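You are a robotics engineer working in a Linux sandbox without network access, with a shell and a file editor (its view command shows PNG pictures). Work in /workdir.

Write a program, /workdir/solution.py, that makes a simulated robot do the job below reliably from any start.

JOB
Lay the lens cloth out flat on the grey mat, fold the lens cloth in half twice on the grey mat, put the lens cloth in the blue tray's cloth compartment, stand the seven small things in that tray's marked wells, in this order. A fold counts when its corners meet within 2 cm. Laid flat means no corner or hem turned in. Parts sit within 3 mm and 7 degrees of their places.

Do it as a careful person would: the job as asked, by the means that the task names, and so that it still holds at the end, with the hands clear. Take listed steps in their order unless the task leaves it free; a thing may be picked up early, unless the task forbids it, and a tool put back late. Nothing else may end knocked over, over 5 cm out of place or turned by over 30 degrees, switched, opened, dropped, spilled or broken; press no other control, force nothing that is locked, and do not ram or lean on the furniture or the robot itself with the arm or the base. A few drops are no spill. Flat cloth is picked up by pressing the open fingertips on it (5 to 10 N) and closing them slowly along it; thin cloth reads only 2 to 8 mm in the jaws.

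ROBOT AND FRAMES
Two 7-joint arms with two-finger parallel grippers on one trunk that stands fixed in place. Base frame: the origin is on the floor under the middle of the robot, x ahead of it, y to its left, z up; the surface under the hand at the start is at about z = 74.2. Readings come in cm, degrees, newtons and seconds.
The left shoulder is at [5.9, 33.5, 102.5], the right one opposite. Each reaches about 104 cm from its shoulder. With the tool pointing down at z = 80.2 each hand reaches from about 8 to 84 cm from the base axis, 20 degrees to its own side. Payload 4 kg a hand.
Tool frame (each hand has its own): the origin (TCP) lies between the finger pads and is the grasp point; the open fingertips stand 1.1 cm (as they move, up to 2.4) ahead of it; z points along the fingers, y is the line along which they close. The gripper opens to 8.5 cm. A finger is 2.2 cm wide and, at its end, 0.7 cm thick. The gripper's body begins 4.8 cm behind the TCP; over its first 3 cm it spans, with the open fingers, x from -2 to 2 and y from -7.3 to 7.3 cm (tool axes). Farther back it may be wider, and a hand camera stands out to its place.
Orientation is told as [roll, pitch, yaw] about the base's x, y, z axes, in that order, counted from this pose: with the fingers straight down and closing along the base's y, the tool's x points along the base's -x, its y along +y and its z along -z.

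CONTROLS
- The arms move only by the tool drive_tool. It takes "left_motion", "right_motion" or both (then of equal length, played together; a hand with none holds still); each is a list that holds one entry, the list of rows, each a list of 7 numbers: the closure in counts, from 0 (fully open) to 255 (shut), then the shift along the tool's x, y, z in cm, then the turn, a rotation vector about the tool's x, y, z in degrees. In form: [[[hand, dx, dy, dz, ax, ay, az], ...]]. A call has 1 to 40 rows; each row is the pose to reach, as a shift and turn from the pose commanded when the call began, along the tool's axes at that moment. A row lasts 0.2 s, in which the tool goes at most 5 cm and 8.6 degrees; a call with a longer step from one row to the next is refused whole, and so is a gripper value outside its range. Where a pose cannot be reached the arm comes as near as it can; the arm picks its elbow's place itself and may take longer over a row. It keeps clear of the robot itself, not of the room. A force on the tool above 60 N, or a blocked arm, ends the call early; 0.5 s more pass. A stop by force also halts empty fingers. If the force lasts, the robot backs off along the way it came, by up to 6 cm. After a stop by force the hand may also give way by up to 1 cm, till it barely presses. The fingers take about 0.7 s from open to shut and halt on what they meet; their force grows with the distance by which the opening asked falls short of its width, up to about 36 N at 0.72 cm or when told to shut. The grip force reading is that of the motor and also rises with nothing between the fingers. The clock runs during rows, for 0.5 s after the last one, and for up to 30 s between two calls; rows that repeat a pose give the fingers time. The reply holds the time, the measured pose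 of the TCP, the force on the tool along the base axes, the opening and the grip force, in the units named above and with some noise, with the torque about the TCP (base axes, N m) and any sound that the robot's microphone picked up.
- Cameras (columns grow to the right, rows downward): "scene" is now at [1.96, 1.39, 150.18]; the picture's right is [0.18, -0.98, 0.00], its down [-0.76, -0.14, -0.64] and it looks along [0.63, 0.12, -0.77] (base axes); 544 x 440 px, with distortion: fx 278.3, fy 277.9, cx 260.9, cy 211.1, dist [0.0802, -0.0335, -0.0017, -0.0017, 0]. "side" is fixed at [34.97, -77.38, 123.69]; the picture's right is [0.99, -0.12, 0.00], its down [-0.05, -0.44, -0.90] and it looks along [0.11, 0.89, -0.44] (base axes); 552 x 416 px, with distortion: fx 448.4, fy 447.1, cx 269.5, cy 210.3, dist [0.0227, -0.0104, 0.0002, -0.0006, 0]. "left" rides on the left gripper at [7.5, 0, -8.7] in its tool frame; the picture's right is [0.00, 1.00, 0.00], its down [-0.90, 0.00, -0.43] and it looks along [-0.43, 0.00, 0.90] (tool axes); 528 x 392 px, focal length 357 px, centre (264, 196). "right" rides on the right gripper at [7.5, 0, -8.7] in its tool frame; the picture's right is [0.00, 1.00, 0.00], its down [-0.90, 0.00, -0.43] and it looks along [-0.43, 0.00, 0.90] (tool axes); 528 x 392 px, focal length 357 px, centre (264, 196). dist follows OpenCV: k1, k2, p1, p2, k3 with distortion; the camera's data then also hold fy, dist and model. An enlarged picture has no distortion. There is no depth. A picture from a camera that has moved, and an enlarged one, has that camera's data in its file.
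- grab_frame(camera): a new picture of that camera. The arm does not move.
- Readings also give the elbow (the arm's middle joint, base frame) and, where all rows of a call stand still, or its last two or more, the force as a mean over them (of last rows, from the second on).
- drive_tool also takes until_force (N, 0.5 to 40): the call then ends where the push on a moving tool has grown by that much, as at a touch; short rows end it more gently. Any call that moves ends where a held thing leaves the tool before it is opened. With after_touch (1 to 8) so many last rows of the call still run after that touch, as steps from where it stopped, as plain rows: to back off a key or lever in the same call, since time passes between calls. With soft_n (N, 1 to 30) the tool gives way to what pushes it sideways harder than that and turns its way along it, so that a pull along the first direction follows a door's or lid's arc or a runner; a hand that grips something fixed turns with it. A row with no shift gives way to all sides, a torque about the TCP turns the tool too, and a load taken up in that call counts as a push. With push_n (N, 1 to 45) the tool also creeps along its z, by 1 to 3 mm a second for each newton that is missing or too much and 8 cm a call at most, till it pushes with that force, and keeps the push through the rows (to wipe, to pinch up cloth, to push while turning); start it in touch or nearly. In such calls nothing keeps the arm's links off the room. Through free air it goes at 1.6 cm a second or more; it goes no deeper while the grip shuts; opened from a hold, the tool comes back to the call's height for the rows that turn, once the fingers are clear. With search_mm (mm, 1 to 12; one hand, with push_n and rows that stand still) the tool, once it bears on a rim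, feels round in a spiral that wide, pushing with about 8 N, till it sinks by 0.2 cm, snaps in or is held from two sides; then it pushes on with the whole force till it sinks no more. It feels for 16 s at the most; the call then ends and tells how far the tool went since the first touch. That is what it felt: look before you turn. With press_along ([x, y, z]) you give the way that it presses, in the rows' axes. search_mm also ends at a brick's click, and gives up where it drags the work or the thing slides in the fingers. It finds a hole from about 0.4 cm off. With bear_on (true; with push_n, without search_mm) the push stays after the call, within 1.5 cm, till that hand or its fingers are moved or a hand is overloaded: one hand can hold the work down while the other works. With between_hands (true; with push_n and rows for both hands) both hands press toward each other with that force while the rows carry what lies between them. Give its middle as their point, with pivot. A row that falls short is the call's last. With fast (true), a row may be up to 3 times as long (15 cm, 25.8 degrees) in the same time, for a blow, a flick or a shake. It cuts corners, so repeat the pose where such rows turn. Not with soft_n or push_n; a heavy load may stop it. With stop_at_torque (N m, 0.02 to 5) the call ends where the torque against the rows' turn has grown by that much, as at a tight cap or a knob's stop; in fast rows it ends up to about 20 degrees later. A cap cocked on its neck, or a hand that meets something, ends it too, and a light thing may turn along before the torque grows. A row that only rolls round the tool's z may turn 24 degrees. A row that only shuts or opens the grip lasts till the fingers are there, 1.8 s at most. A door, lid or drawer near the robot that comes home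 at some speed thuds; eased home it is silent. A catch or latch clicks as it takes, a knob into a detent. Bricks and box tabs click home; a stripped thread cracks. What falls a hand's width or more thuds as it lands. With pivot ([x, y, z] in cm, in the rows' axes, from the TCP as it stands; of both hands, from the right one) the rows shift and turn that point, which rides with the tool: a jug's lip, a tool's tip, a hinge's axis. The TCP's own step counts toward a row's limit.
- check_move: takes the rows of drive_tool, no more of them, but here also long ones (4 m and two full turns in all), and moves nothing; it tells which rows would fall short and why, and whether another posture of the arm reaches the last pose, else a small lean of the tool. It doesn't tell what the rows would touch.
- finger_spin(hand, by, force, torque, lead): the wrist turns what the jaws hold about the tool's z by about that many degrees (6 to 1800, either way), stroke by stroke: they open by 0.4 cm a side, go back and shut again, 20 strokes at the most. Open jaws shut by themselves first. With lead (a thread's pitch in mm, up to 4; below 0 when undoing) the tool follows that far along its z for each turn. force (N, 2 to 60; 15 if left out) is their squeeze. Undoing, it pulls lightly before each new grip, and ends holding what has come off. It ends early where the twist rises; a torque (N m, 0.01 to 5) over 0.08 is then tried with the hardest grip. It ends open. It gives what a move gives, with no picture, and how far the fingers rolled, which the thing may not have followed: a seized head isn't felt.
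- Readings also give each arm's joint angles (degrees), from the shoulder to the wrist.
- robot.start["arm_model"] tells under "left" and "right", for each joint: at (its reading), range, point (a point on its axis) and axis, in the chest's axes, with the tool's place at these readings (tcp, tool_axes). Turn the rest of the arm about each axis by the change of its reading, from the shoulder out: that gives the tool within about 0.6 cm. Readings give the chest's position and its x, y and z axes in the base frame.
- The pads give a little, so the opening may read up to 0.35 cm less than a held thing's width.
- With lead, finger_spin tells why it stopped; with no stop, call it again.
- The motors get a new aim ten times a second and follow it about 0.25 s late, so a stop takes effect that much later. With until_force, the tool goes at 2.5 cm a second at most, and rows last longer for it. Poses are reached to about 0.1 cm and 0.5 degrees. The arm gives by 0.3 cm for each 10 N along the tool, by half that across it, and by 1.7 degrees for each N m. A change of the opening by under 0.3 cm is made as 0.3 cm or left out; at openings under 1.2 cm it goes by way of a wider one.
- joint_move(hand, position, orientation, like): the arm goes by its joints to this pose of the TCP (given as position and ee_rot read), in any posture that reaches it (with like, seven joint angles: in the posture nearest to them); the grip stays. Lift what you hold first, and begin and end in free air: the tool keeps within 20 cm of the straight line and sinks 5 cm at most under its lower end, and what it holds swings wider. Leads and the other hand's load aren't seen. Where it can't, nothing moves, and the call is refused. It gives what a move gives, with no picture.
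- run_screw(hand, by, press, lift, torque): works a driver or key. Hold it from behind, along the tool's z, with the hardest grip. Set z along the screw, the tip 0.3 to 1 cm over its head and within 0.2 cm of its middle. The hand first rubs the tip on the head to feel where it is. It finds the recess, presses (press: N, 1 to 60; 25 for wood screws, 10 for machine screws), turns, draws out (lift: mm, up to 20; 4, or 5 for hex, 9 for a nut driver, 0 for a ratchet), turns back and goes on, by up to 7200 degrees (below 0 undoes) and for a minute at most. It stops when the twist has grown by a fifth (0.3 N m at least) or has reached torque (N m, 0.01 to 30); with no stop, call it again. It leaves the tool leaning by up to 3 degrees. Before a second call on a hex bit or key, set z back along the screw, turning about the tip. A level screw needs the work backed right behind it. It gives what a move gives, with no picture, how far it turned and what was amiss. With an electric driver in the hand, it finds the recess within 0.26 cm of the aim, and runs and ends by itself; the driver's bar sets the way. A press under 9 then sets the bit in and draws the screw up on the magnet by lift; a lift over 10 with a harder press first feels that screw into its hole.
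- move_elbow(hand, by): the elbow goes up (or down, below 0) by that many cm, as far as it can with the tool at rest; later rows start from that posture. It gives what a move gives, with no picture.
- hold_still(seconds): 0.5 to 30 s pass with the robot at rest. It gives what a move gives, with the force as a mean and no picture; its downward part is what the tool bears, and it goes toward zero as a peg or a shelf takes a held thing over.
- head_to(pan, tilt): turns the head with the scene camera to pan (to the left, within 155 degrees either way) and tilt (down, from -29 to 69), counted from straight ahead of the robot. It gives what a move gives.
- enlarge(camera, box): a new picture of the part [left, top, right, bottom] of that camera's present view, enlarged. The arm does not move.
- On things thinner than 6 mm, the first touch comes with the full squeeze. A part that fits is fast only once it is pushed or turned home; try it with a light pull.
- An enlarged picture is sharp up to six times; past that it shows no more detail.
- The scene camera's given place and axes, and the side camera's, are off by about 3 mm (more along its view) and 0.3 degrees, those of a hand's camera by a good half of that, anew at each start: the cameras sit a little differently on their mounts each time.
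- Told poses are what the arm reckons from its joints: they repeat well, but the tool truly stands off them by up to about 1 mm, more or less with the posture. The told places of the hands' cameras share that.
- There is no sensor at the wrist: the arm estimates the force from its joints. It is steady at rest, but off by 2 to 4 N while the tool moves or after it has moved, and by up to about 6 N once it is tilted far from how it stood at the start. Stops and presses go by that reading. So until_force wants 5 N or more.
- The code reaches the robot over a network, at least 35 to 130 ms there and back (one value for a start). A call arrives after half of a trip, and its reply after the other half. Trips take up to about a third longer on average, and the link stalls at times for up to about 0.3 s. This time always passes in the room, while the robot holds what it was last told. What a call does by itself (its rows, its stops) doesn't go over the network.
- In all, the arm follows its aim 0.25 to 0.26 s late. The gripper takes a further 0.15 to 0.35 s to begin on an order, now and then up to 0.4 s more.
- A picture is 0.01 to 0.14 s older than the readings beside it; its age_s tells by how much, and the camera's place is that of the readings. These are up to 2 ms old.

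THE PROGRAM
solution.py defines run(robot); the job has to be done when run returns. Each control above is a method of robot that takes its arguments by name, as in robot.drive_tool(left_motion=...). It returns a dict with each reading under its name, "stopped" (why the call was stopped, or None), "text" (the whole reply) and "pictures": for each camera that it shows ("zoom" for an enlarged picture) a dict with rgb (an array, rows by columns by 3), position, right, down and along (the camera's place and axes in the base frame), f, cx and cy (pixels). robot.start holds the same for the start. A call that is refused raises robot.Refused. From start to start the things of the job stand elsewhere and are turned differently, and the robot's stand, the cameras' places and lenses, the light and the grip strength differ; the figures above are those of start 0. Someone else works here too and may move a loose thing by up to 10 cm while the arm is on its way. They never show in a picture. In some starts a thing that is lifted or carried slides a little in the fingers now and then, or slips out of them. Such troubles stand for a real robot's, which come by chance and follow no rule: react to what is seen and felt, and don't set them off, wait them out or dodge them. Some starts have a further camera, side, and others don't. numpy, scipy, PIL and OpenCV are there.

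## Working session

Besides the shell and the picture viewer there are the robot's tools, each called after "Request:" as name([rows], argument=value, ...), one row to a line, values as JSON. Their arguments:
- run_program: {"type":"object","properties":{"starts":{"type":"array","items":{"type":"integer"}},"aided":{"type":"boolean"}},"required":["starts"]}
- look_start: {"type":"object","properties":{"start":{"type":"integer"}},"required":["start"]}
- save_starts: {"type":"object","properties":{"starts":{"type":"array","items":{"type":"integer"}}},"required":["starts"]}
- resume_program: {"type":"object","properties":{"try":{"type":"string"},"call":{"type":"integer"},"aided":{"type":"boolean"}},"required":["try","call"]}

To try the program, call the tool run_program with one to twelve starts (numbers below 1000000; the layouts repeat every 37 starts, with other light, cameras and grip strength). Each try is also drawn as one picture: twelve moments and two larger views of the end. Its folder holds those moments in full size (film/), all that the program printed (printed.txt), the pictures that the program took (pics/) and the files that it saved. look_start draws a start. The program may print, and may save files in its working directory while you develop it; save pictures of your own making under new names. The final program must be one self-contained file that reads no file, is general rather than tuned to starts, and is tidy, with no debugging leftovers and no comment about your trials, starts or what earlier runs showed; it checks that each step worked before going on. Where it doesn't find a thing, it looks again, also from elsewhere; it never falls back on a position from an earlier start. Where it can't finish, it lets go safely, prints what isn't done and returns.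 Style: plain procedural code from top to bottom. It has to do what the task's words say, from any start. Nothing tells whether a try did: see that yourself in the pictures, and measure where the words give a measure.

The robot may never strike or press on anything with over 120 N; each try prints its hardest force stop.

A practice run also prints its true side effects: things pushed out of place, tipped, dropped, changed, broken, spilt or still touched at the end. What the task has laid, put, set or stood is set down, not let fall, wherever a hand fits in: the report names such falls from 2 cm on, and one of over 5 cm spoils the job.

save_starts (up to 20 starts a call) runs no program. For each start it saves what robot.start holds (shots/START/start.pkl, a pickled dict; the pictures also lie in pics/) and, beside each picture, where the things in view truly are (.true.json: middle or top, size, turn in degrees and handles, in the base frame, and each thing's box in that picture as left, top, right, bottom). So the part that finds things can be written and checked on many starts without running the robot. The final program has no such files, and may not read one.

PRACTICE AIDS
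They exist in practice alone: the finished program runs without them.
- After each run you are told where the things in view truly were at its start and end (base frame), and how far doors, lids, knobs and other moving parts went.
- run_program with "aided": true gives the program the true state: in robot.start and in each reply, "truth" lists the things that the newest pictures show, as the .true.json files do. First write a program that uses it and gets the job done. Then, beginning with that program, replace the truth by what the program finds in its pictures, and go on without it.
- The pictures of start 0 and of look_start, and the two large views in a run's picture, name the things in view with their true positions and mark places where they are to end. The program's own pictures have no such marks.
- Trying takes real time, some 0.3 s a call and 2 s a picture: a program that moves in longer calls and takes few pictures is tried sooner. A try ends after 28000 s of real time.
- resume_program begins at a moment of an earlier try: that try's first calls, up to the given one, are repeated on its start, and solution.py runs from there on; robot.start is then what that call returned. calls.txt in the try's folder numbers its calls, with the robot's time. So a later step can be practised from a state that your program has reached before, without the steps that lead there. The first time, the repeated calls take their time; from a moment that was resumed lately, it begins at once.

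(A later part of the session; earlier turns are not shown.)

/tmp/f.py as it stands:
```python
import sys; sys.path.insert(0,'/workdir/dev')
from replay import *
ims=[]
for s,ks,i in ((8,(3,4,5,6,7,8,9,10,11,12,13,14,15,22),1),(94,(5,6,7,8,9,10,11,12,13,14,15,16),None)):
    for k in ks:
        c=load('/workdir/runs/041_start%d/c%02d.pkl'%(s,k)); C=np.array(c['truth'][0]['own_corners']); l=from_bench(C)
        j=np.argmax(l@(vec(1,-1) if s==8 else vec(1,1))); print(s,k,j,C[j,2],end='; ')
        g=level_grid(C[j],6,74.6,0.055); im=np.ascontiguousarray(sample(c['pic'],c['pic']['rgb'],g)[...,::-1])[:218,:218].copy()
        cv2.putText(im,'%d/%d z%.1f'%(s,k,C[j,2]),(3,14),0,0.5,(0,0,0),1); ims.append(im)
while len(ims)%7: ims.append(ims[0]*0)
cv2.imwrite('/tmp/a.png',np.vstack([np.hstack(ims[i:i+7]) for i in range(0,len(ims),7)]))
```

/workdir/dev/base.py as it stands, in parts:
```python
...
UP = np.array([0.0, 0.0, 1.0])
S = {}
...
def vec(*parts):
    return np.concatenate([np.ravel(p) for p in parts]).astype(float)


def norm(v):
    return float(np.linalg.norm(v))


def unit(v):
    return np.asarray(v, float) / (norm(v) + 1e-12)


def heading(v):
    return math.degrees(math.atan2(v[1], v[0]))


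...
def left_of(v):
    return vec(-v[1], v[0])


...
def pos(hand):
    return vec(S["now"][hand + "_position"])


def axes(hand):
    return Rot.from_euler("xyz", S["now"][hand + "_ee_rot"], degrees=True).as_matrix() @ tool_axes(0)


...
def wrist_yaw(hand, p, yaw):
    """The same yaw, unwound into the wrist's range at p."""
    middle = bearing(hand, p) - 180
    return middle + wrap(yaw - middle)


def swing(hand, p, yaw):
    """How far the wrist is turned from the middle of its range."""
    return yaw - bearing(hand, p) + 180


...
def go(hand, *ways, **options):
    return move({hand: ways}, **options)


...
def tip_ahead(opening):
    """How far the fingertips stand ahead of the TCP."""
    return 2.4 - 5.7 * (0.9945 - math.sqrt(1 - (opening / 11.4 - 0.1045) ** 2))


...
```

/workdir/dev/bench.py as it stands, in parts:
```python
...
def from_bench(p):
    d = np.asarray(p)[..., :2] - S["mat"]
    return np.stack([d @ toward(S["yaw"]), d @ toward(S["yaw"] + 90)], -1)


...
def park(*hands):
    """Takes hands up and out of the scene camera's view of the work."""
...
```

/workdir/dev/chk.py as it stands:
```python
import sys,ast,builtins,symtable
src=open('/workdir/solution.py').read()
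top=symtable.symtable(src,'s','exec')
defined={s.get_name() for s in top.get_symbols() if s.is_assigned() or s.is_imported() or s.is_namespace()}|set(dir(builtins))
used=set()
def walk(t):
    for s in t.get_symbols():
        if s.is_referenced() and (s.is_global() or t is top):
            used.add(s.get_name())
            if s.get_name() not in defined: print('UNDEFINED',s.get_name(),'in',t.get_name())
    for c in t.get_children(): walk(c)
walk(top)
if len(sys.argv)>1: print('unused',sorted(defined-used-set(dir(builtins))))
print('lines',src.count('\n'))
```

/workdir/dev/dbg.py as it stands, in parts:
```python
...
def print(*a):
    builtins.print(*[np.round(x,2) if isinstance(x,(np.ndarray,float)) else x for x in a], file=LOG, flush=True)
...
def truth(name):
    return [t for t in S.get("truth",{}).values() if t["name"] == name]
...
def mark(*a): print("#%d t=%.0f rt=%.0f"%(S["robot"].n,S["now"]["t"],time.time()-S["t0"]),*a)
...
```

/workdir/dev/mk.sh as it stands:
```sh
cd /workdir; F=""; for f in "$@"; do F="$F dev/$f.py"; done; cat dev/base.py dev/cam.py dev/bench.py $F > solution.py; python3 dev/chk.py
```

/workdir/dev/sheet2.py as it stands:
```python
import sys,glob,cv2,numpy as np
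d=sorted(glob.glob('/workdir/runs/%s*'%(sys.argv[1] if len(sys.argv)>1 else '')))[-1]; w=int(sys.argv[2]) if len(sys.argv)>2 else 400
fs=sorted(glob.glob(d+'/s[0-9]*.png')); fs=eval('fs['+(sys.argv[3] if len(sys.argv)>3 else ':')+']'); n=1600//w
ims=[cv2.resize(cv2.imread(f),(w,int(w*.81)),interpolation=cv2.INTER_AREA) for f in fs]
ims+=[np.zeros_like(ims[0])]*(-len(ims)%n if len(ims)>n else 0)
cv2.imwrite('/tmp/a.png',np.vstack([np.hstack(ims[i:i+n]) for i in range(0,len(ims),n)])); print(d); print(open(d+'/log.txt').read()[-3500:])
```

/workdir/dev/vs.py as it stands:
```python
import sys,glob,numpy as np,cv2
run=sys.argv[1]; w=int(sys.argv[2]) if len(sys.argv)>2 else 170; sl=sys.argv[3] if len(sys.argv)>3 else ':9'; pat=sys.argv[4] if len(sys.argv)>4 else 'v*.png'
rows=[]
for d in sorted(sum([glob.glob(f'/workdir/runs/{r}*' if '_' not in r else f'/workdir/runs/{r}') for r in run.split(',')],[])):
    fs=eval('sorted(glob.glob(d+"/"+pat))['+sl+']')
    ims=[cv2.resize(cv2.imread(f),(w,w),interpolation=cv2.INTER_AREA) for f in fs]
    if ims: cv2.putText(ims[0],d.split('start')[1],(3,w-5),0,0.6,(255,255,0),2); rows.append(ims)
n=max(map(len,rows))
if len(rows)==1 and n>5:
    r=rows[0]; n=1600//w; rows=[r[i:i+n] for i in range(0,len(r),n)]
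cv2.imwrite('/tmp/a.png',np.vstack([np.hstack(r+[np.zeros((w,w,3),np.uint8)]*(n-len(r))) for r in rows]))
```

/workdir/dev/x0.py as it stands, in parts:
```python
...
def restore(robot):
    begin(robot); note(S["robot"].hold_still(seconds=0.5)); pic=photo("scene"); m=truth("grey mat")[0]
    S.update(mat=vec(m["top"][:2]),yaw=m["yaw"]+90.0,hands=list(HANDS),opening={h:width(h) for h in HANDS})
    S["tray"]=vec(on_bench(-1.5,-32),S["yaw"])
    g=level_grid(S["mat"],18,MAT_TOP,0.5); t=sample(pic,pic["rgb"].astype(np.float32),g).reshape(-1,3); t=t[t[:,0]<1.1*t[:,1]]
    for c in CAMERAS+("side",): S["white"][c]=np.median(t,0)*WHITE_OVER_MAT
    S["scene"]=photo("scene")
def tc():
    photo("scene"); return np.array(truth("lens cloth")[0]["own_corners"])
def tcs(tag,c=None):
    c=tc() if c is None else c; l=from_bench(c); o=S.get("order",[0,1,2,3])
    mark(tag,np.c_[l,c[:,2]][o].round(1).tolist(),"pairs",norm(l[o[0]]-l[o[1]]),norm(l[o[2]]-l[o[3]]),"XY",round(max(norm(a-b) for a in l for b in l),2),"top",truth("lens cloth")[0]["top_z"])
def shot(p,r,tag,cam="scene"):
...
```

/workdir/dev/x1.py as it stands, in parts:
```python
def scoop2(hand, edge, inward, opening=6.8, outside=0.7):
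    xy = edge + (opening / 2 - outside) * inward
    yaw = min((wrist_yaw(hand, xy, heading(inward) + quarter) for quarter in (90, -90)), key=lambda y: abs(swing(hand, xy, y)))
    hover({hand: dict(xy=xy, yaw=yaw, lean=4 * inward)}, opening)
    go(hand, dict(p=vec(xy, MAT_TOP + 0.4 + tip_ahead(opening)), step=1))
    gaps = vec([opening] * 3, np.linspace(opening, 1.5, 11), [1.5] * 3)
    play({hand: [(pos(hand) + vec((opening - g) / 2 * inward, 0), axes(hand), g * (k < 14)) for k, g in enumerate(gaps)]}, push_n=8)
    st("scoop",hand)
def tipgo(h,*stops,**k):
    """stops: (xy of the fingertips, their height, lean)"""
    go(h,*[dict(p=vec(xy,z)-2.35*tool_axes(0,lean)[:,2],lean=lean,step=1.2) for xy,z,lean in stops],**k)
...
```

View /tmp/b.png

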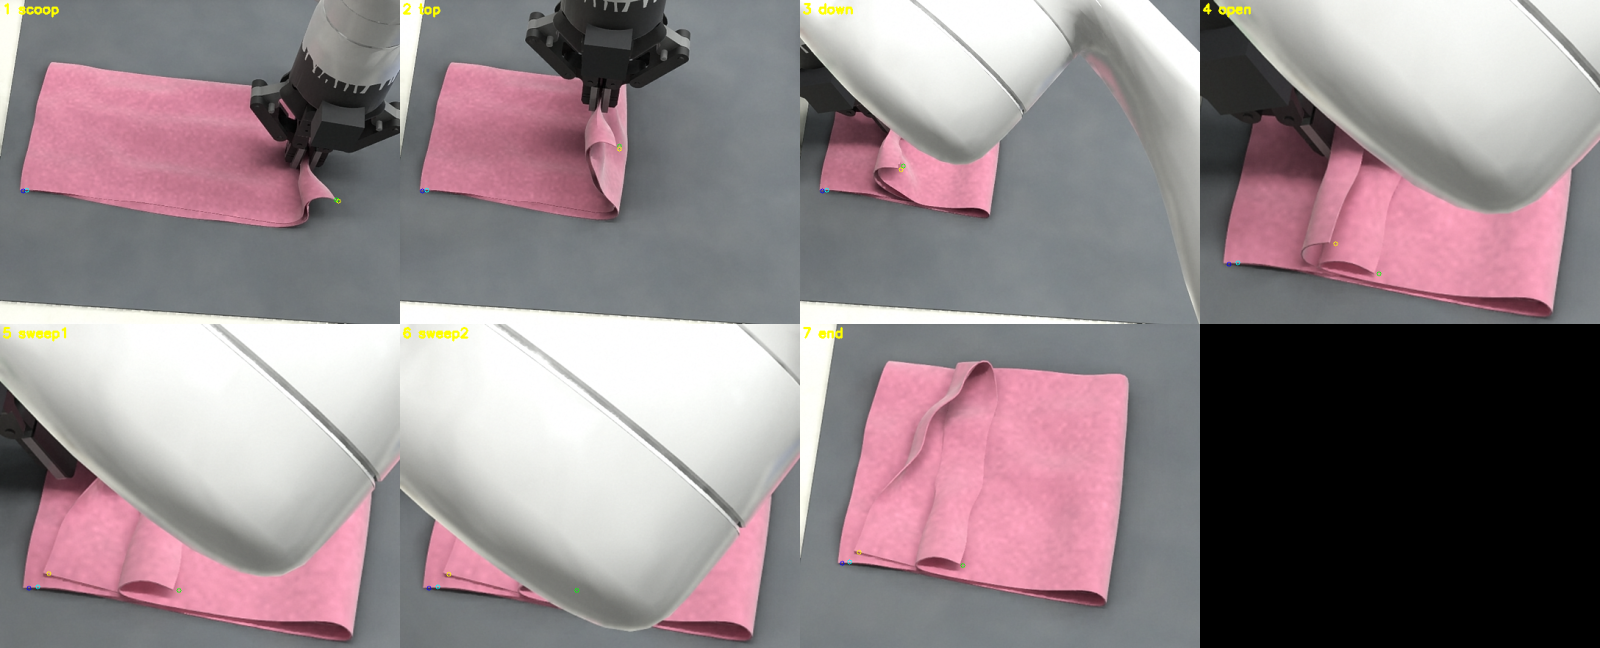

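View /tmp/a.png

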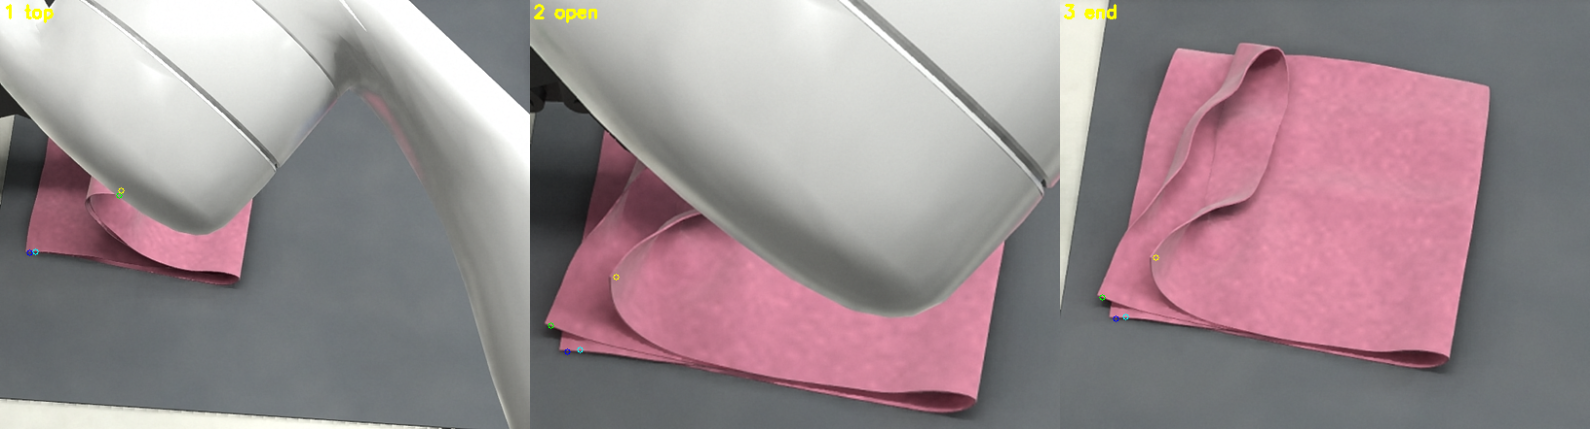

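```bash
cd /workdir; cat >> dev/x1.py <<'E'
def arc(h,edge,way,opening=8.5,z=74.95,pre=2.0,path=((0.5,0),(0.9,1.1),(1.7,2.1),(3.2,2.7),(6.5,2.4))):
    start=edge-pre*way; p=vec(start,80); yaws=[wrist_yaw(h,p,heading(way)+a) for a in (0,180)]; yaw=min(yaws,key=lambda y:abs(swing(h,p,y))); z+=tip_ahead(opening)
    go(h,dict(p=vec(pos(h)[:2],max(pos(h)[2],82))),dict(p=vec(start,82),yaw=yaw,lean=(0,0),opening=opening),dict(p=vec(start,z),step=1.5),rest=1)
    for s,dz in path:
        go(h,dict(p=vec(edge+s*way,z+dz),step=0.5)); tcs("  arc %.1f"%s)
    go(h,dict(p=pos(h)+8*UP))
E
cat > dev/e37.py <<'E'
def run(robot):
    restore(robot); c=tc(); S["order"]=list(np.argsort(from_bench(c)[:,1]+0.01*c[:,2]))
    h="right"; r,l=vec(40.55,-18.35),vec(42.95,11.05); way=unit(l-r); inw=-left_of(way); mid=(r+l)/2+6.5*inw; M=vec(mid,75)
    park(h); shot(M+vec(7*way,0),11,"before"); shot(M+vec(7*way,0),11,"before","side")
    arc(h,mid+0.8*inw+8.3*way,way); park(h); shot(M+vec(7*way,0),11,"end"); shot(M+vec(7*way,0),11,"end","side")
E
sh dev/mk.sh see cloth fold dbg x0 x1 e37
```

```text
lines 1299
```

Request:
resume_program(try="050_start40", call=166, aided=true)

```text
start 40: the program ran to its end; ended at 363 s after 24 calls; force stops 0; side effects: none; picture: runs/053_start40/film.png
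truly, at the start (base frame, cm): lens cloth middle [67.0, 28.2, 75.9], its own corners [[61.4, 36.9, 74.1], [68.5, 30.5, 74.1], [72.9, 15.4, 74.1], [63.7, 25.0, 76.2]], 20% lying open; grey mat top [51.5, -5.5, 74.2], turned -90.0 degrees; blue tray's cloth compartment top [44.8, -37.5, 74.4], turned -90.0 degrees; air blower middle [49.9, 32.1, 79.2], turned -85.0 degrees; lens fluid bottle middle [42.6, 27.9, 78.6], turned -23.0 degrees; swab tube middle [37.2, 18.6, 78.5], turned -102.0 degrees; pen torch middle [35.2, 23.0, 78.1], turned -118.0 degrees; lens brush middle [44.2, 23.0, 78.4], turned -74.0 degrees; cover glass box middle [48.1, 17.1, 76.5], turned -14.0 degrees; cover glass box middle [37.0, 38.6, 76.5], turned 97.0 degrees
truly, at the end (base frame, cm): lens cloth middle [49.0, 3.4, 74.5], its own corners [[43.0, 11.4, 75.2], [42.4, 5.4, 75.6], [42.9, 10.9, 74.3], [42.8, 11.3, 74.3]], 26% lying open; grey mat top [51.5, -5.5, 74.2], turned -90.0 degrees; blue tray's cloth compartment top [44.8, -37.5, 74.4], turned -90.0 degrees; air blower middle [49.9, 32.1, 79.2], turned -85.0 degrees; lens fluid bottle middle [42.6, 27.9, 78.6], turned -23.0 degrees; swab tube middle [37.2, 18.6, 78.5], turned -102.0 degrees; pen torch middle [35.2, 23.0, 78.1], turned -118.0 degrees; lens brush middle [44.2, 23.0, 78.4], turned -74.0 degrees; cover glass box middle [48.1, 17.1, 76.5], turned -14.0 degrees; cover glass box middle [37.0, 38.6, 76.5], turned 97.0 degrees; lens care tray middle [50.0, -37.5, 75.7], turned -90.0 degrees
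```

```bash
cd /workdir; python3 dev/sheet2.py 053 400
```

```text
/workdir/runs/053_start40
#6 t=339 rt=9 before [[-9.1, 10.8, 75.6], [-9.0, 11.4, 75.9], [-8.6, 16.4, 74.3], [-8.6, 16.8, 74.3]] pairs 0.61 0.4 XY 6.02 top 76.0
#8 t=339 rt=11 before [[-9.1, 10.8, 75.6], [-9.0, 11.4, 75.9], [-8.6, 16.4, 74.3], [-8.6, 16.8, 74.3]] pairs 0.61 0.4 XY 6.02 top 76.0
#11 t=347 rt=31   arc 0.5 [[-9.0, 11.1, 75.7], [-8.8, 11.8, 76.5], [-8.6, 16.4, 74.3], [-8.6, 16.8, 74.3]] pairs 0.73 0.4 XY 5.71 top 76.5
#13 t=349 rt=40   arc 0.9 [[-9.1, 10.9, 75.8], [-8.5, 16.1, 76.6], [-8.6, 16.4, 74.3], [-8.7, 16.8, 74.3]] pairs 5.23 0.41 XY 5.91 top 76.9
#15 t=351 rt=52   arc 1.7 [[-9.2, 10.9, 75.5], [-8.5, 16.9, 75.1], [-8.6, 16.4, 74.3], [-8.7, 16.8, 74.3]] pairs 6.04 0.41 XY 6.04 top 77.4
#17 t=352 rt=60   arc 3.2 [[-9.1, 10.9, 75.6], [-8.5, 16.9, 75.2], [-8.6, 16.4, 74.3], [-8.7, 16.8, 74.3]] pairs 6.03 0.41 XY 6.03 top 77.2
#19 t=354 rt=69   arc 6.5 [[-9.1, 10.9, 75.6], [-8.5, 16.9, 75.2], [-8.6, 16.4, 74.3], [-8.7, 16.8, 74.3]] pairs 6.03 0.41 XY 6.03 top 77.2
#22 t=362 rt=83 end [[-9.1, 10.9, 75.6], [-8.5, 16.9, 75.2], [-8.6, 16.4, 74.3], [-8.7, 16.8, 74.3]] pairs 6.03 0.41 XY 6.03 top 77.2
#24 t=362 rt=85 end [[-9.1, 10.9, 75.6], [-8.5, 16.9, 75.2], [-8.6, 16.4, 74.3], [-8.7, 16.8, 74.3]] pairs 6.03 0.41 XY 6.03 top 77.2
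```

View /tmp/a.png

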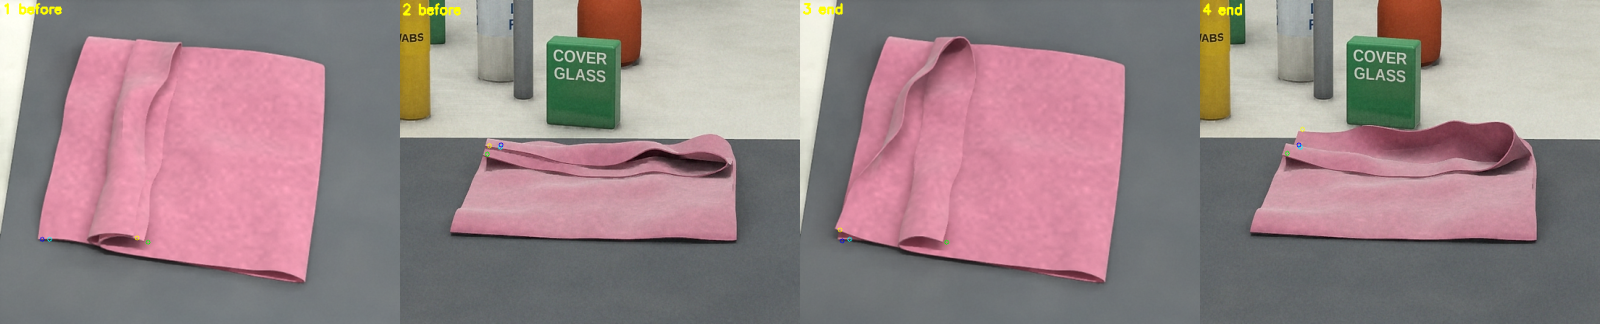

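```bash
cd /workdir/runs; for d in 041_start*; do echo $d $(grep -h "FLAT" $d/log.txt | sed 's/.*FLAT//'); grep -h "SQUARED\|hung f2\|FOLD2\|TRAY" $d/log.txt | cut -d' ' -f4- ; grep -A0 -h "      w " $d/log.txt | sed -n 2p; done; python3 ../dev/vs.py 041 260 '1:2' 'h*.png'; python3 - <<E
import cv2,glob,numpy as np
ims=[]
for d in sorted(glob.glob('/workdir/runs/041_start*')):
    L=open(d+'/log.txt').read()
    if 'FOLD2' not in L: continue
    n=int(L.split('FOLD2')[0].split(' see ')[-1].split()[0])
    ims.append(np.vstack([cv2.resize(cv2.imread(d+'/h02.png'),(260,220)),cv2.resize(cv2.imread(d+'/v%02d.png'%n),(260,260))]))
cv2.imwrite('/tmp/a.png',np.hstack(ims))
E
```

```text
041_start13 2 {'op1': 5.5, 'tilt': 35, 'lean': 32, 'op2': 6.4, 'bite': 0.4}
SQUARED [[-13.8, -7.5, 74.3], [-13.8, -6.8, 74.7], [14.9, -5.8, 74.8], [14.8, -4.7, 74.6]] pairs 0.7 1.1 XY 28.85
  hung f2 [[0.1, -5.1, 76.2], [-1.0, -5.3, 78.4], [4.0, -4.1, 79.7], [3.2, -1.5, 79.7]] pairs 1.12 2.72 XY 5.66
FOLD2 False [[2.1, -6.0, 74.6], [0.4, -6.4, 74.3], [0.3, -6.6, 74.9], [0.6, -4.4, 74.6]] pairs 1.75 2.24 XY 2.24
TRAY [[-0.4, -26.0, 74.5], [-1.8, -29.1, 74.5], [-1.2, -27.5, 74.6], [-2.4, -28.6, 74.8]] pairs 3.4 1.63 XY 3.4
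--
041_start131 4 {'op1': 5.5, 'tilt': 0, 'lean': 32, 'op2': 6.4, 'bite': 0.4}
SQUARED [[-13.0, -5.4, 74.3], [-13.6, -4.4, 74.3], [16.0, -1.8, 75.3], [15.3, -1.6, 74.9]] pairs 1.17 0.73 XY 29.73
  hung f2 [[2.2, -4.5, 77.8], [0.8, -0.2, 76.8], [3.3, -3.6, 77.8], [2.7, -3.5, 78.4]] pairs 4.52 0.61 XY 4.52
FOLD2 True [[0.4, -4.2, 74.5], [1.7, -1.1, 74.7], [0.9, -3.2, 75.2], [0.2, -2.9, 74.9]] pairs 3.36 0.76 XY 3.36
TRAY [[0.4, -22.2, 75.9], [-1.8, -22.6, 77.4], [-7.3, -21.7, 80.3], [1.3, -31.0, 74.6]] pairs 2.24 12.67 XY 12.67
--
041_start20 7 {'op1': 6.6, 'tilt': 35, 'lean': 32, 'op2': 6.4, 'bite': 0.4}
SQUARED [[-14.4, -5.9, 74.3], [-14.5, -5.3, 74.5], [13.9, -6.0, 75.2], [13.7, -5.7, 75.0]] pairs 0.61 0.36 XY 28.41
  hung f2 [[-0.7, -6.5, 77.6], [-0.8, -4.4, 77.9], [2.2, -4.8, 77.3], [3.2, -7.0, 80.0]] pairs 2.1 2.42 XY 4.77
--
041_start28 3 {'op1': 6.6, 'tilt': 35, 'lean': 20, 'op2': 6.4, 'bite': 0.4}
SQUARED [[14.7, 6.2, 74.3], [15.1, 5.3, 74.6], [-14.9, 5.6, 74.4], [-14.1, 5.3, 74.8]] pairs 0.98 0.85 XY 30.0
  hung f2 [[-1.1, 5.7, 78.2], [1.0, 5.4, 78.3], [-1.1, 5.0, 76.7], [-1.9, 5.3, 78.8]] pairs 2.12 0.85 XY 2.9
FOLD2 True [[11.7, 6.4, 74.6], [12.0, 5.7, 75.3], [12.5, 5.9, 74.4], [10.0, 5.7, 75.1]] pairs 0.76 2.51 XY 2.51
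TRAY [[-13.4, -27.8, 75.0], [-11.6, -27.3, 75.7], [-13.5, -27.4, 74.7], [-13.7, -28.8, 74.5]] pairs 1.84 1.41 XY 2.52
--
041_start3
041_start40 1 {'op1': 6.6, 'tilt': 0, 'lean': 32, 'op2': 6.4, 'bite': 0.4}
SQUARED [[-14.7, -6.5, 74.3], [-13.6, -6.1, 74.4], [15.1, -6.6, 74.6], [15.3, -5.9, 76.0]] pairs 1.17 0.73 XY 30.01
  hung f2 [[-2.5, -7.4, 78.5], [-1.9, -5.3, 78.3], [3.3, -6.6, 78.0], [3.4, -5.7, 78.3]] pairs 2.18 0.91 XY 6.14
FOLD2 True [[4.2, -8.7, 74.3], [4.8, -6.9, 74.3], [5.7, -8.0, 74.9], [5.5, -7.1, 76.5]] pairs 1.9 0.92 XY 2.06
TRAY [[-0.0, -27.4, 74.5], [-3.2, -28.7, 74.5], [0.1, -27.3, 74.8], [0.7, -29.0, 75.7]] pairs 3.45 1.8 XY 3.91
--
041_start45 0 {'op1': 5.5, 'tilt': 0, 'lean': 20, 'op2': 6.4, 'bite': 0.4}
SQUARED [[14.8, 7.0, 74.4], [14.3, 6.4, 74.5], [-13.5, 6.2, 74.3], [-13.9, 5.8, 75.2]] pairs 0.78 0.57 XY 28.73
  hung f2 [[1.5, 7.8, 77.2], [1.7, 6.2, 79.0], [1.7, 5.9, 77.1], [-1.9, 5.7, 76.7]] pairs 1.61 3.61 XY 4.0
FOLD2 True [[5.5, 7.4, 75.0], [3.7, 6.2, 74.9], [5.7, 5.6, 75.5], [5.9, 5.5, 74.3]] pairs 2.16 0.22 XY 2.31
TRAY [[-13.7, -26.3, 74.9], [-12.4, -28.0, 74.8], [-11.9, -25.8, 75.6], [-11.2, -25.0, 74.5]] pairs 2.14 1.06 XY 3.23
--
041_start50 5 {'op1': 6.6, 'tilt': 0, 'lean': 20, 'op2': 6.4, 'bite': 0.4}
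SQUARED [[-14.5, -5.6, 74.5], [-14.7, -5.0, 75.4], [15.1, -5.9, 75.0], [14.8, -5.3, 74.8]] pairs 0.63 0.67 XY 29.81
  hung f2 [[-2.0, -6.5, 77.7], [-3.2, -5.2, 78.3], [2.8, -5.3, 76.3], [2.0, -5.2, 78.2]] pairs 1.77 0.81 XY 6.0
FOLD2 True [[-0.2, -6.6, 74.4], [-0.7, -6.2, 74.3], [1.6, -5.5, 75.0], [-0.1, -5.3, 74.7]] pairs 0.64 1.71 XY 2.4
TRAY [[-0.1, -23.8, 74.5], [-0.8, -23.6, 74.5], [-0.2, -25.3, 75.8], [-0.9, -26.6, 75.0]] pairs 0.73 1.48 XY 3.0
--
041_start57 6 {'op1': 5.5, 'tilt': 35, 'lean': 20, 'op2': 6.4, 'bite': 0.4}
SQUARED [[-16.8, -6.1, 74.6], [-16.8, -5.3, 74.7], [12.3, -9.0, 75.1], [12.0, -8.4, 74.6]] pairs 0.8 0.67 XY 29.31
  hung f2 [[-5.6, -2.7, 75.2], [-5.3, -4.3, 77.9], [0.4, -6.3, 77.5], [-0.2, -5.7, 77.7]] pairs 1.63 0.85 XY 7.0
FOLD2 True [[5.1, -5.7, 74.3], [1.9, -7.9, 74.4], [2.4, -8.6, 74.9], [2.0, -8.4, 74.9]] pairs 3.94 0.45 XY 4.18
TRAY [[-1.0, -25.3, 74.5], [0.5, -31.0, 74.6], [1.1, -28.1, 75.2], [1.6, -29.2, 74.8]] pairs 5.89 1.21 XY 5.89
--
041_start8
041_start9 8 {'op1': 5.5, 'tilt': 0, 'lean': 20, 'op2': 6.4, 'bite': 0.4}
041_start94
```

View /tmp/a.png

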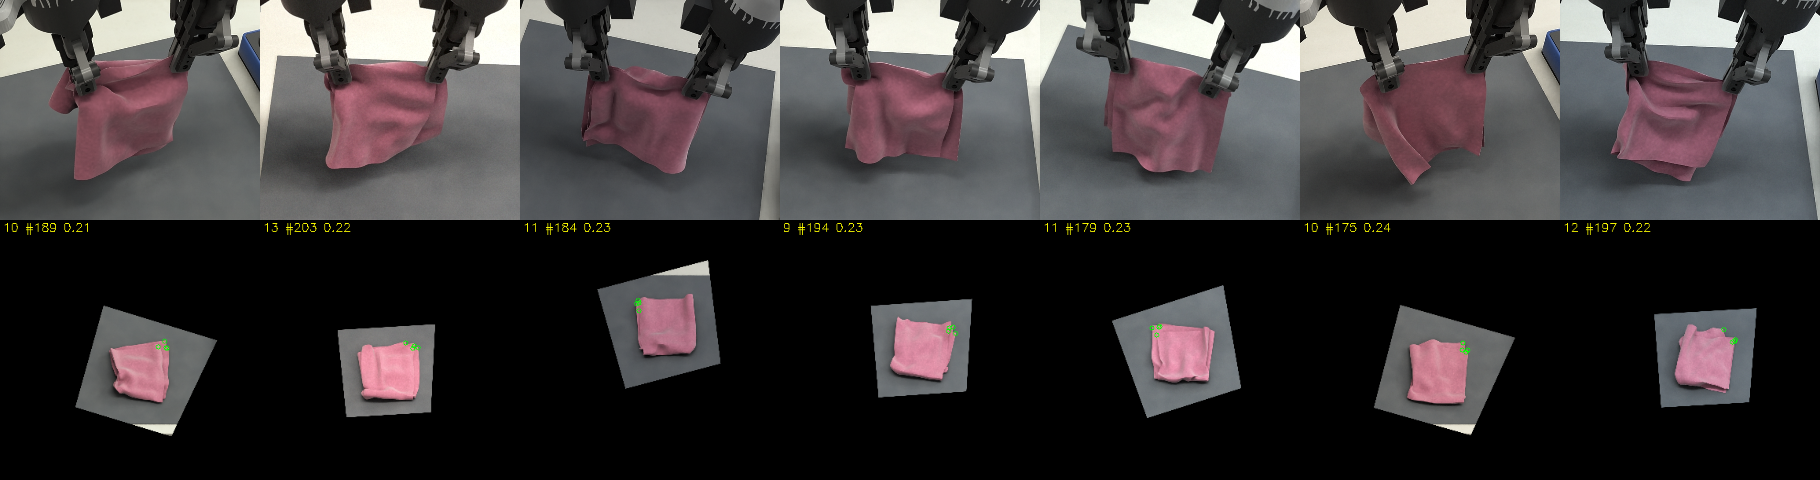

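```bash
cd /workdir; cat >> dev/x1.py <<'E'
import os
def variant(tag):
    os.makedirs("/tmp/var"+tag,exist_ok=True)
    for k in range(99):
        try: os.mkdir("/tmp/var%s/%d"%(tag,k)); return k
        except FileExistsError: pass
def rel(tag):
    c=tc(); o=S["order"]; l=c[o,:2]-c[o[0],:2]; w=S["way"]
    mark(tag,"rel(way,in,z)",np.c_[l@w,l@S["inw"],c[o,2]].round(1).tolist(),"XY",round(max(norm(a-b) for a in l for b in l),2),"top",truth("lens cloth")[0]["top_z"])
def geo40():
    r,l=vec(40.55,-18.35),vec(42.95,11.05); way=unit(r-l); inw=left_of(way); mid=(r+l)/2+6.5*inw
    c=tc(); S["order"]=list(np.argsort(from_bench(c)[:,1]+0.5*c[:,2])); S.update(way=way,inw=inw)
    return way,inw,mid,norm(l-r)/2
E
cat > dev/e38.py <<'E'
def run(robot):
    restore(robot); way,inw,mid,half=geo40(); h="right"; M=vec(mid,75)
    scoop2(h,mid-half*way,way); mark("scooped")
    tipgo(h,(mid-7*way,78.5,0*way),(mid-3*way,81.5,0*way),(mid,82.5,0*way),rest=1); mark("top")
    tipgo(h,(mid+3.5*way,82.8,-15*way),(mid+6.2*way,81.8,-30*way),rest=2); shot(M+vec(3*way,0),13,"held"); shot(M+vec(3*way,0),13,"held","side"); rel("held")
    go(h,dict(opening=8.5),rest=4); go(h,dict(p=pos(h)-5*axes(h)[:,2]+5*UP)); park(h); shot(M+vec(7*way,0),11,"end"); rel("end")
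E
cat > dev/ms.py <<'E'
import sys,glob,cv2,numpy as np
w=int(sys.argv[2]); ims=[]
for r in sys.argv[1].split(','):
    d=sorted(glob.glob('/workdir/runs/%s*'%r))[-1]
    for f in eval('sorted(glob.glob(d+"/s[0-9]*.png"))['+(sys.argv[3] if len(sys.argv)>3 else ':')+']'):
        im=cv2.resize(cv2.imread(f),(w,int(w*.81)),interpolation=cv2.INTER_AREA); cv2.putText(im,r,(3,im.shape[0]-5),0,0.5,(255,255,0),1); ims.append(im)
    print(r,*[l.rstrip()[:200] for l in open(d+'/log.txt') if 'pairs' not in l],sep='\n  ')
n=1600//w; ims+=[np.zeros_like(ims[0])]*(-len(ims)%n if len(ims)>n else 0)
cv2.imwrite('/tmp/a.png',np.vstack([np.hstack(ims[i:i+n]) for i in range(0,len(ims),n)]))
E
sh dev/mk.sh see cloth fold dbg x0 x1 e38
```

```text
lines 1313
```

Request:
resume_program(try="044_start40", call=149, aided=true)

```text
start 40: the program ran to its end; ended at 331 s after 19 calls; force stops 0; side effects: none; picture: runs/054_start40/film.png
truly, at the start (base frame, cm): lens cloth middle [67.0, 28.2, 75.9], its own corners [[61.4, 36.9, 74.1], [68.5, 30.5, 74.1], [72.9, 15.4, 74.1], [63.7, 25.0, 76.2]], 20% lying open; grey mat top [51.5, -5.5, 74.2], turned -90.0 degrees; blue tray's cloth compartment top [44.8, -37.5, 74.4], turned -90.0 degrees; air blower middle [49.9, 32.1, 79.2], turned -85.0 degrees; lens fluid bottle middle [42.6, 27.9, 78.6], turned -23.0 degrees; swab tube middle [37.2, 18.6, 78.5], turned -102.0 degrees; pen torch middle [35.2, 23.0, 78.1], turned -118.0 degrees; lens brush middle [44.2, 23.0, 78.4], turned -74.0 degrees; cover glass box middle [48.1, 17.1, 76.5], turned -14.0 degrees; cover glass box middle [37.0, 38.6, 76.5], turned 97.0 degrees
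truly, at the end (base frame, cm): lens cloth middle [47.6, -10.2, 74.8], its own corners [[40.7, -18.6, 74.3], [40.5, -18.4, 74.3], [40.4, -12.3, 75.3], [40.4, -11.5, 75.0]], 27% lying open; grey mat top [51.5, -5.5, 74.2], turned -90.0 degrees; blue tray's cloth compartment top [44.8, -37.5, 74.4], turned -90.0 degrees; air blower middle [49.9, 32.1, 79.2], turned -85.0 degrees; lens fluid bottle middle [42.6, 27.9, 78.6], turned -23.0 degrees; swab tube middle [37.2, 18.6, 78.5], turned -102.0 degrees; pen torch middle [35.2, 23.0, 78.1], turned -118.0 degrees; lens brush middle [44.2, 23.0, 78.4], turned -74.0 degrees; cover glass box middle [48.1, 17.1, 76.5], turned -14.0 degrees; cover glass box middle [37.0, 38.6, 76.5], turned 97.0 degrees; lens care tray middle [50.0, -37.5, 75.7], turned -90.0 degrees
```

```bash
cd /workdir; python3 dev/ms.py 054 400; tail -22 runs/054*/calls.txt | cut -c1-60
```

```text
054
  scoop r 317.9 [49.23, 5.77, 76.67] -185 [ 0. -3.] F [-0.2, 4.6, 7.7] w 0.36 10.5
  #8 t=318 rt=28 scooped
  #9 t=321 rt=39 top
  #14 t=324 rt=55 held rel(way,in,z) [[0.0, 0.0, 74.3], [0.1, 0.2, 74.3], [-8.7, 0.1, 81.7], [-8.5, 0.4, 82.7]] XY 8.82 top 84.2
  #19 t=331 rt=67 end rel(way,in,z) [[0.0, 0.0, 74.3], [0.2, 0.2, 74.3], [-6.1, -0.6, 75.3], [-6.9, -0.7, 75.0]] XY 7.11 top 77.9
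147 303.0 s grab_frame
148 306.2 s drive_tool
149 306.2 s enlarge
150 307.3 s hold_still
151 307.4 s grab_frame
152 307.4 s grab_frame
153 307.5 s grab_frame
154 311.3 s drive_tool
155 312.6 s drive_tool
156 313.8 s drive_tool
157 317.9 s drive_tool
158 321.3 s drive_tool
159 323.7 s drive_tool
160 323.8 s enlarge
161 323.8 s grab_frame
162 323.9 s enlarge
163 324.0 s grab_frame
164 326.8 s drive_tool
165 328.1 s drive_tool
166 331.0 s drive_tool
167 331.1 s enlarge
168 331.2 s grab_frame
```

View /tmp/a.png

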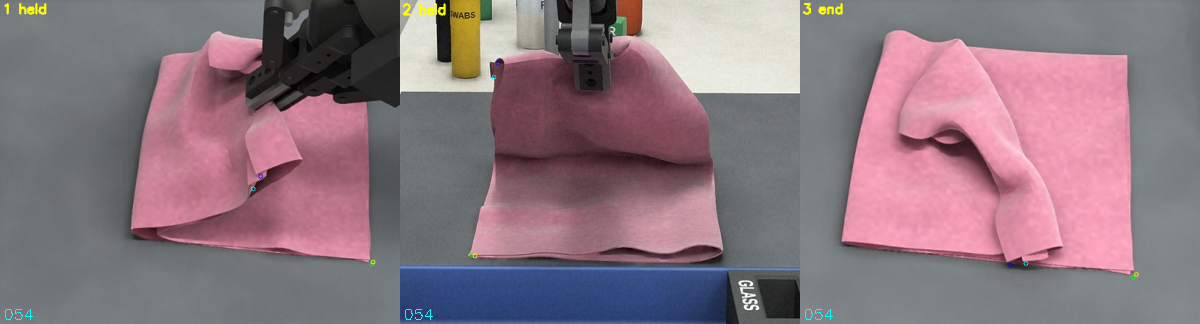

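```bash
cd /workdir; cat > dev/e39.py <<'E'
def run(robot):
    restore(robot); S["opening"]["right"]=0; way,inw,mid,half=geo40(); h="right"; M=vec(mid,75); Z=0*way
    tipgo(h,(mid+9*way,78,Z),(mid+6*way,86,Z),(mid+6*way,96,Z),(mid+8*way,101,Z),rest=3); shot(vec(mid+8*way,88),16,"hung"); tcs("hung")
    c=tc(); S["order"]=list(np.argsort(c[:,2])); F=mid+8*way
    tipgo(h,(F-2*way,98.5,Z),(F-6*way,95,Z),(F-12*way,89.5,Z),(F-17*way,85,Z),rest=1); shot(M,17,"half"); rel("half")
    c=tc()[S["order"]]; F=mid+((c[:2,:2].mean(0)-mid)@way)*way; K=F-15*way
    tipgo(h,(K+1*way,83.5,Z),(K+5*way,81.5,Z),(K+8*way,78.5,Z),(K+9.3*way,75.8,Z),rest=1); shot(M,13,"down"); rel("down")
    go(h,dict(opening=6),rest=4); go(h,dict(p=pos(h)+9*UP,step=2)); park(h); shot(M,11,"end"); rel("end")
E
sh dev/mk.sh see cloth fold dbg x0 x1 e39
```

```text
lines 1315
```

Request:
resume_program(try="046_start40", call=157, aided=true)

```text
start 40: the program ran to its end; ended at 347 s after 20 calls; force stops 0; side effects: none; picture: runs/055_start40/film.png
truly, at the start (base frame, cm): lens cloth middle [67.0, 28.2, 75.9], its own corners [[61.4, 36.9, 74.1], [68.5, 30.5, 74.1], [72.9, 15.4, 74.1], [63.7, 25.0, 76.2]], 20% lying open; grey mat top [51.5, -5.5, 74.2], turned -90.0 degrees; blue tray's cloth compartment top [44.8, -37.5, 74.4], turned -90.0 degrees; air blower middle [49.9, 32.1, 79.2], turned -85.0 degrees; lens fluid bottle middle [42.6, 27.9, 78.6], turned -23.0 degrees; swab tube middle [37.2, 18.6, 78.5], turned -102.0 degrees; pen torch middle [35.2, 23.0, 78.1], turned -118.0 degrees; lens brush middle [44.2, 23.0, 78.4], turned -74.0 degrees; cover glass box middle [48.1, 17.1, 76.5], turned -14.0 degrees; cover glass box middle [37.0, 38.6, 76.5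], turned 97.0 degrees
truly, at the end (base frame, cm): lens cloth middle [49.2, -5.2, 75.1], its own corners [[41.9, -10.0, 74.8], [42.8, -10.2, 74.8], [43.3, -13.5, 75.8], [42.5, -11.0, 74.5]], 25% lying open; grey mat top [51.5, -5.5, 74.2], turned -90.0 degrees; blue tray's cloth compartment top [44.8, -37.5, 74.4], turned -90.0 degrees; air blower middle [49.9, 32.1, 79.2], turned -85.0 degrees; lens fluid bottle middle [42.6, 27.9, 78.6], turned -23.0 degrees; swab tube middle [37.2, 18.6, 78.5], turned -102.0 degrees; pen torch middle [35.2, 23.0, 78.1], turned -118.0 degrees; lens brush middle [44.2, 23.0, 78.4], turned -74.0 degrees; cover glass box middle [48.1, 17.1, 76.5], turned -14.0 degrees; cover glass box middle [37.0, 38.6, 76.5], turned 97.0 degrees; lens care tray middle [50.0, -37.5, 75.7], turned -90.0 degrees
```

```bash
cd /workdir; python3 dev/ms.py 055 400; grep hung runs/055*/log.txt
```

```text
055
  #11 t=336 rt=57 half rel(way,in,z) [[0.0, 0.0, 74.6], [1.3, 0.9, 75.7], [-14.2, -0.2, 86.9], [-14.2, -0.6, 87.0]] XY 15.6 top 87.5
  #15 t=340 rt=74 down rel(way,in,z) [[0.0, 0.0, 74.6], [1.2, 0.8, 75.7], [-3.6, -0.1, 77.7], [-3.6, -0.5, 77.9]] XY 4.98 top 78.6
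  #20 t=347 rt=91 end rel(way,in,z) [[0.0, 0.0, 74.5], [2.4, 1.0, 75.8], [-0.8, 0.2, 74.8], [-0.9, -0.7, 74.8]] XY 3.77 top 78.5
#6 t=331 rt=33 hung [[-9.9, -7.2, 102.5], [-9.5, -7.1, 102.4], [-8.7, -7.5, 75.3], [-9.2, -7.1, 75.3]] pairs 0.41 0.64 XY 1.24 top 103.1
#7 t=331 rt=34 hung [[-9.9, -7.2, 102.5], [-9.5, -7.1, 102.4], [-8.7, -7.8, 75.3], [-9.3, -7.4, 75.3]] pairs 0.41 0.72 XY 1.34 top 103.1
```

View /tmp/a.png

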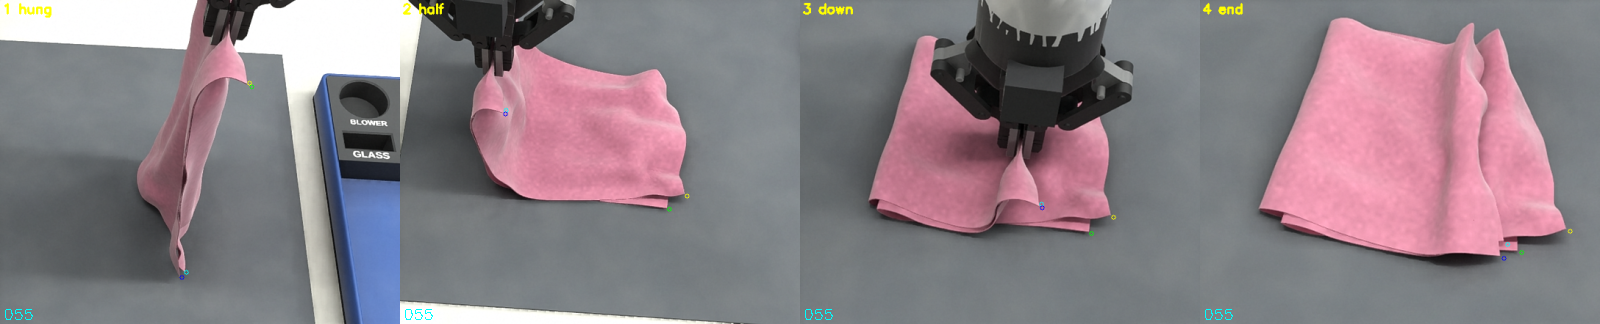

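```bash
cd /workdir; cat >> dev/x1.py <<'E'
def rake(h,spot,shift,opening=8.5,depth=0.0):
    p=vec(spot,80); yaws=[wrist_yaw(h,p,heading(shift)+a) for a in (0,180)]; yaw=min(yaws,key=lambda y:abs(swing(h,p,y)))
    go(h,dict(p=vec(pos(h)[:2],max(pos(h)[2],82))),dict(p=vec(spot,82),yaw=yaw,lean=(0,0),opening=opening),dict(p=vec(spot,75.8+tip_ahead(opening)),step=1.5),rest=1)
    go(h,dict(p=pos(h)-3*UP,step=0.4),until_force=5); print("  touch tips z",pos(h)[2]-tip_ahead(opening))
    go(h,dict(p=pos(h)-depth*UP),dict(p=pos(h)+vec(shift,-depth),step=0.8),rest=1)
    go(h,dict(p=pos(h)+8*UP))
E
cat > dev/e39.py <<'E'
def run(robot):
    restore(robot); S["opening"]["right"]=0; way,inw,mid,half=geo40(); h="right"; M=vec(mid,75); Z=0*way
    tipgo(h,(mid+9*way,78,Z),(mid+6*way,86,Z),(mid+8*way,96,Z),(mid+14*way,104,Z),(mid+17*way,103.5,Z),rest=1); tcs("hung")
    c=tc(); S["order"]=list(np.argsort(c[:,2])); F=mid+15*way
    tipgo(h,(F,101.5,Z),(F-4*way,98.5,Z),(F-10*way,94,Z),(F-17*way,89,Z),(F-25*way,83,Z),rest=1); shot(M,17,"half"); rel("half")
    c=tc()[S["order"]]; F=mid+((c[:2,:2].mean(0)-mid)@way)*way; K=F-15*way; print("F",(F-mid)@way); M=vec(K+7.5*way,75)
    tipgo(h,(K-2*way,83.8,Z),(K+1*way,83.5,Z),(K+5*way,81.5,Z),(K+8*way,78.5,Z),(K+9.3*way,76.2,Z),rest=1); shot(M,13,"down"); rel("down")
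    tipgo(h,(K+9.3*way,76.2,40*way),rest=1)
    go(h,dict(opening=2.5),rest=4); go(h,dict(p=pos(h)-5*axes(h)[:,2],step=1.5),dict(p=pos(h)-5*axes(h)[:,2]+6*UP)); park(h); shot(M,11,"rel"); rel("rel")
    rake(h,K+8.5*way,6*way); park(h); shot(M,11,"end"); rel("end")
E
sh dev/mk.sh see cloth fold dbg x0 x1 e39
```

```text
lines 1323
```

Request:
resume_program(try="046_start40", call=157, aided=true)

```text
start 40: the program ran to its end; ended at 372 s after 27 calls; force stops 0; side effects: none; picture: runs/056_start40/film.png
truly, at the start (base frame, cm): lens cloth middle [67.0, 28.2, 75.9], its own corners [[61.4, 36.9, 74.1], [68.5, 30.5, 74.1], [72.9, 15.4, 74.1], [63.7, 25.0, 76.2]], 20% lying open; grey mat top [51.5, -5.5, 74.2], turned -90.0 degrees; blue tray's cloth compartment top [44.8, -37.5, 74.4], turned -90.0 degrees; air blower middle [49.9, 32.1, 79.2], turned -85.0 degrees; lens fluid bottle middle [42.6, 27.9, 78.6], turned -23.0 degrees; swab tube middle [37.2, 18.6, 78.5], turned -102.0 degrees; pen torch middle [35.2, 23.0, 78.1], turned -118.0 degrees; lens brush middle [44.2, 23.0, 78.4], turned -74.0 degrees; cover glass box middle [48.1, 17.1, 76.5], turned -14.0 degrees; cover glass box middle [37.0, 38.6, 76.5], turned 97.0 degrees
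truly, at the end (base frame, cm): lens cloth middle [48.5, -11.2, 74.8], its own corners [[41.2, -11.0, 76.6], [42.3, -17.6, 74.3], [42.7, -19.3, 74.7], [42.4, -15.4, 74.3]], 25% lying open; grey mat top [51.5, -5.5, 74.2], turned -90.0 degrees; blue tray's cloth compartment top [44.8, -37.5, 74.4], turned -90.0 degrees; air blower middle [49.9, 32.1, 79.2], turned -85.0 degrees; lens fluid bottle middle [42.6, 27.9, 78.6], turned -23.0 degrees; swab tube middle [37.2, 18.6, 78.5], turned -102.0 degrees; pen torch middle [35.2, 23.0, 78.1], turned -118.0 degrees; lens brush middle [44.2, 23.0, 78.4], turned -74.0 degrees; cover glass box middle [48.1, 17.1, 76.5], turned -14.0 degrees; cover glass box middle [37.0, 38.6, 76.5], turned 97.0 degrees; lens care tray middle [50.0, -37.5, 75.7], turned -90.0 degrees
```

```bash
cd /workdir; python3 dev/ms.py 056 400; grep hung runs/056*/log.txt
```

```text
056
  #10 t=339 rt=72 half rel(way,in,z) [[0.0, 0.0, 74.7], [0.2, 0.2, 75.5], [-19.5, -0.2, 85.2], [-19.4, -0.6, 85.4]] XY 19.74 top 85.9
  F 11.46
  #14 t=344 rt=98 down rel(way,in,z) [[0.0, 0.0, 74.7], [0.2, 0.4, 75.5], [-4.2, -0.1, 78.1], [-4.1, -0.5, 78.3]] XY 4.4 top 79.0
  #20 t=354 rt=132 rel rel(way,in,z) [[0.0, 0.0, 74.6], [0.3, 0.3, 75.4], [-4.0, 0.4, 78.7], [-10.2, -0.6, 75.5]] XY 10.5 top 78.7
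    touch tips z 74.74
  #27 t=371 rt=183 end rel(way,in,z) [[0.0, 0.0, 74.3], [3.9, 0.6, 74.7], [2.2, 0.1, 74.3], [-4.3, -1.6, 76.6]] XY 8.43 top 77.1
#6 t=332 rt=41 hung [[-10.7, -16.1, 105.1], [-10.2, -16.1, 104.9], [-9.4, -16.0, 77.8], [-10.0, -15.4, 77.8]] pairs 0.5 0.85 XY 1.3 top 105.6
```

View /tmp/a.png

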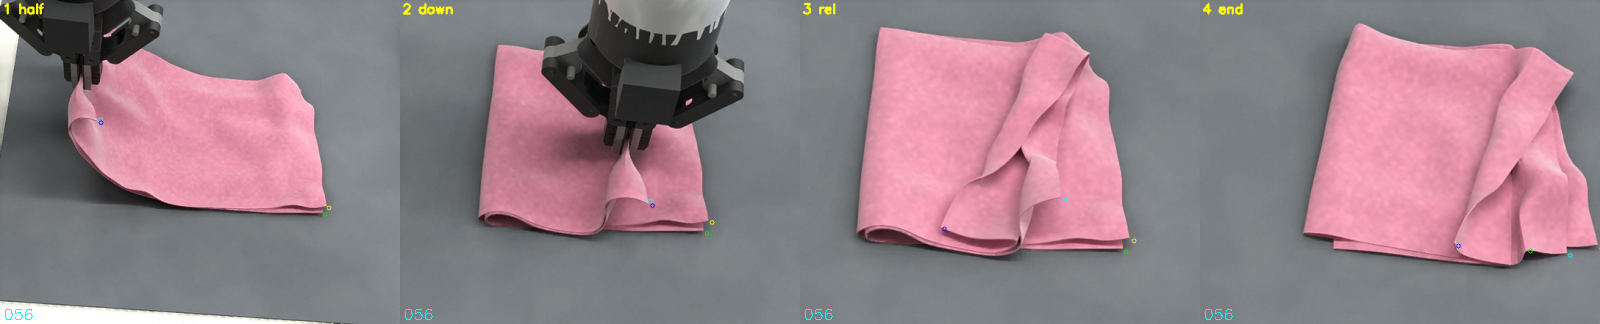

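```bash
cd /workdir; python3 dev/ms.py 052,047 400 >/dev/null
```

```text
(no output)
```

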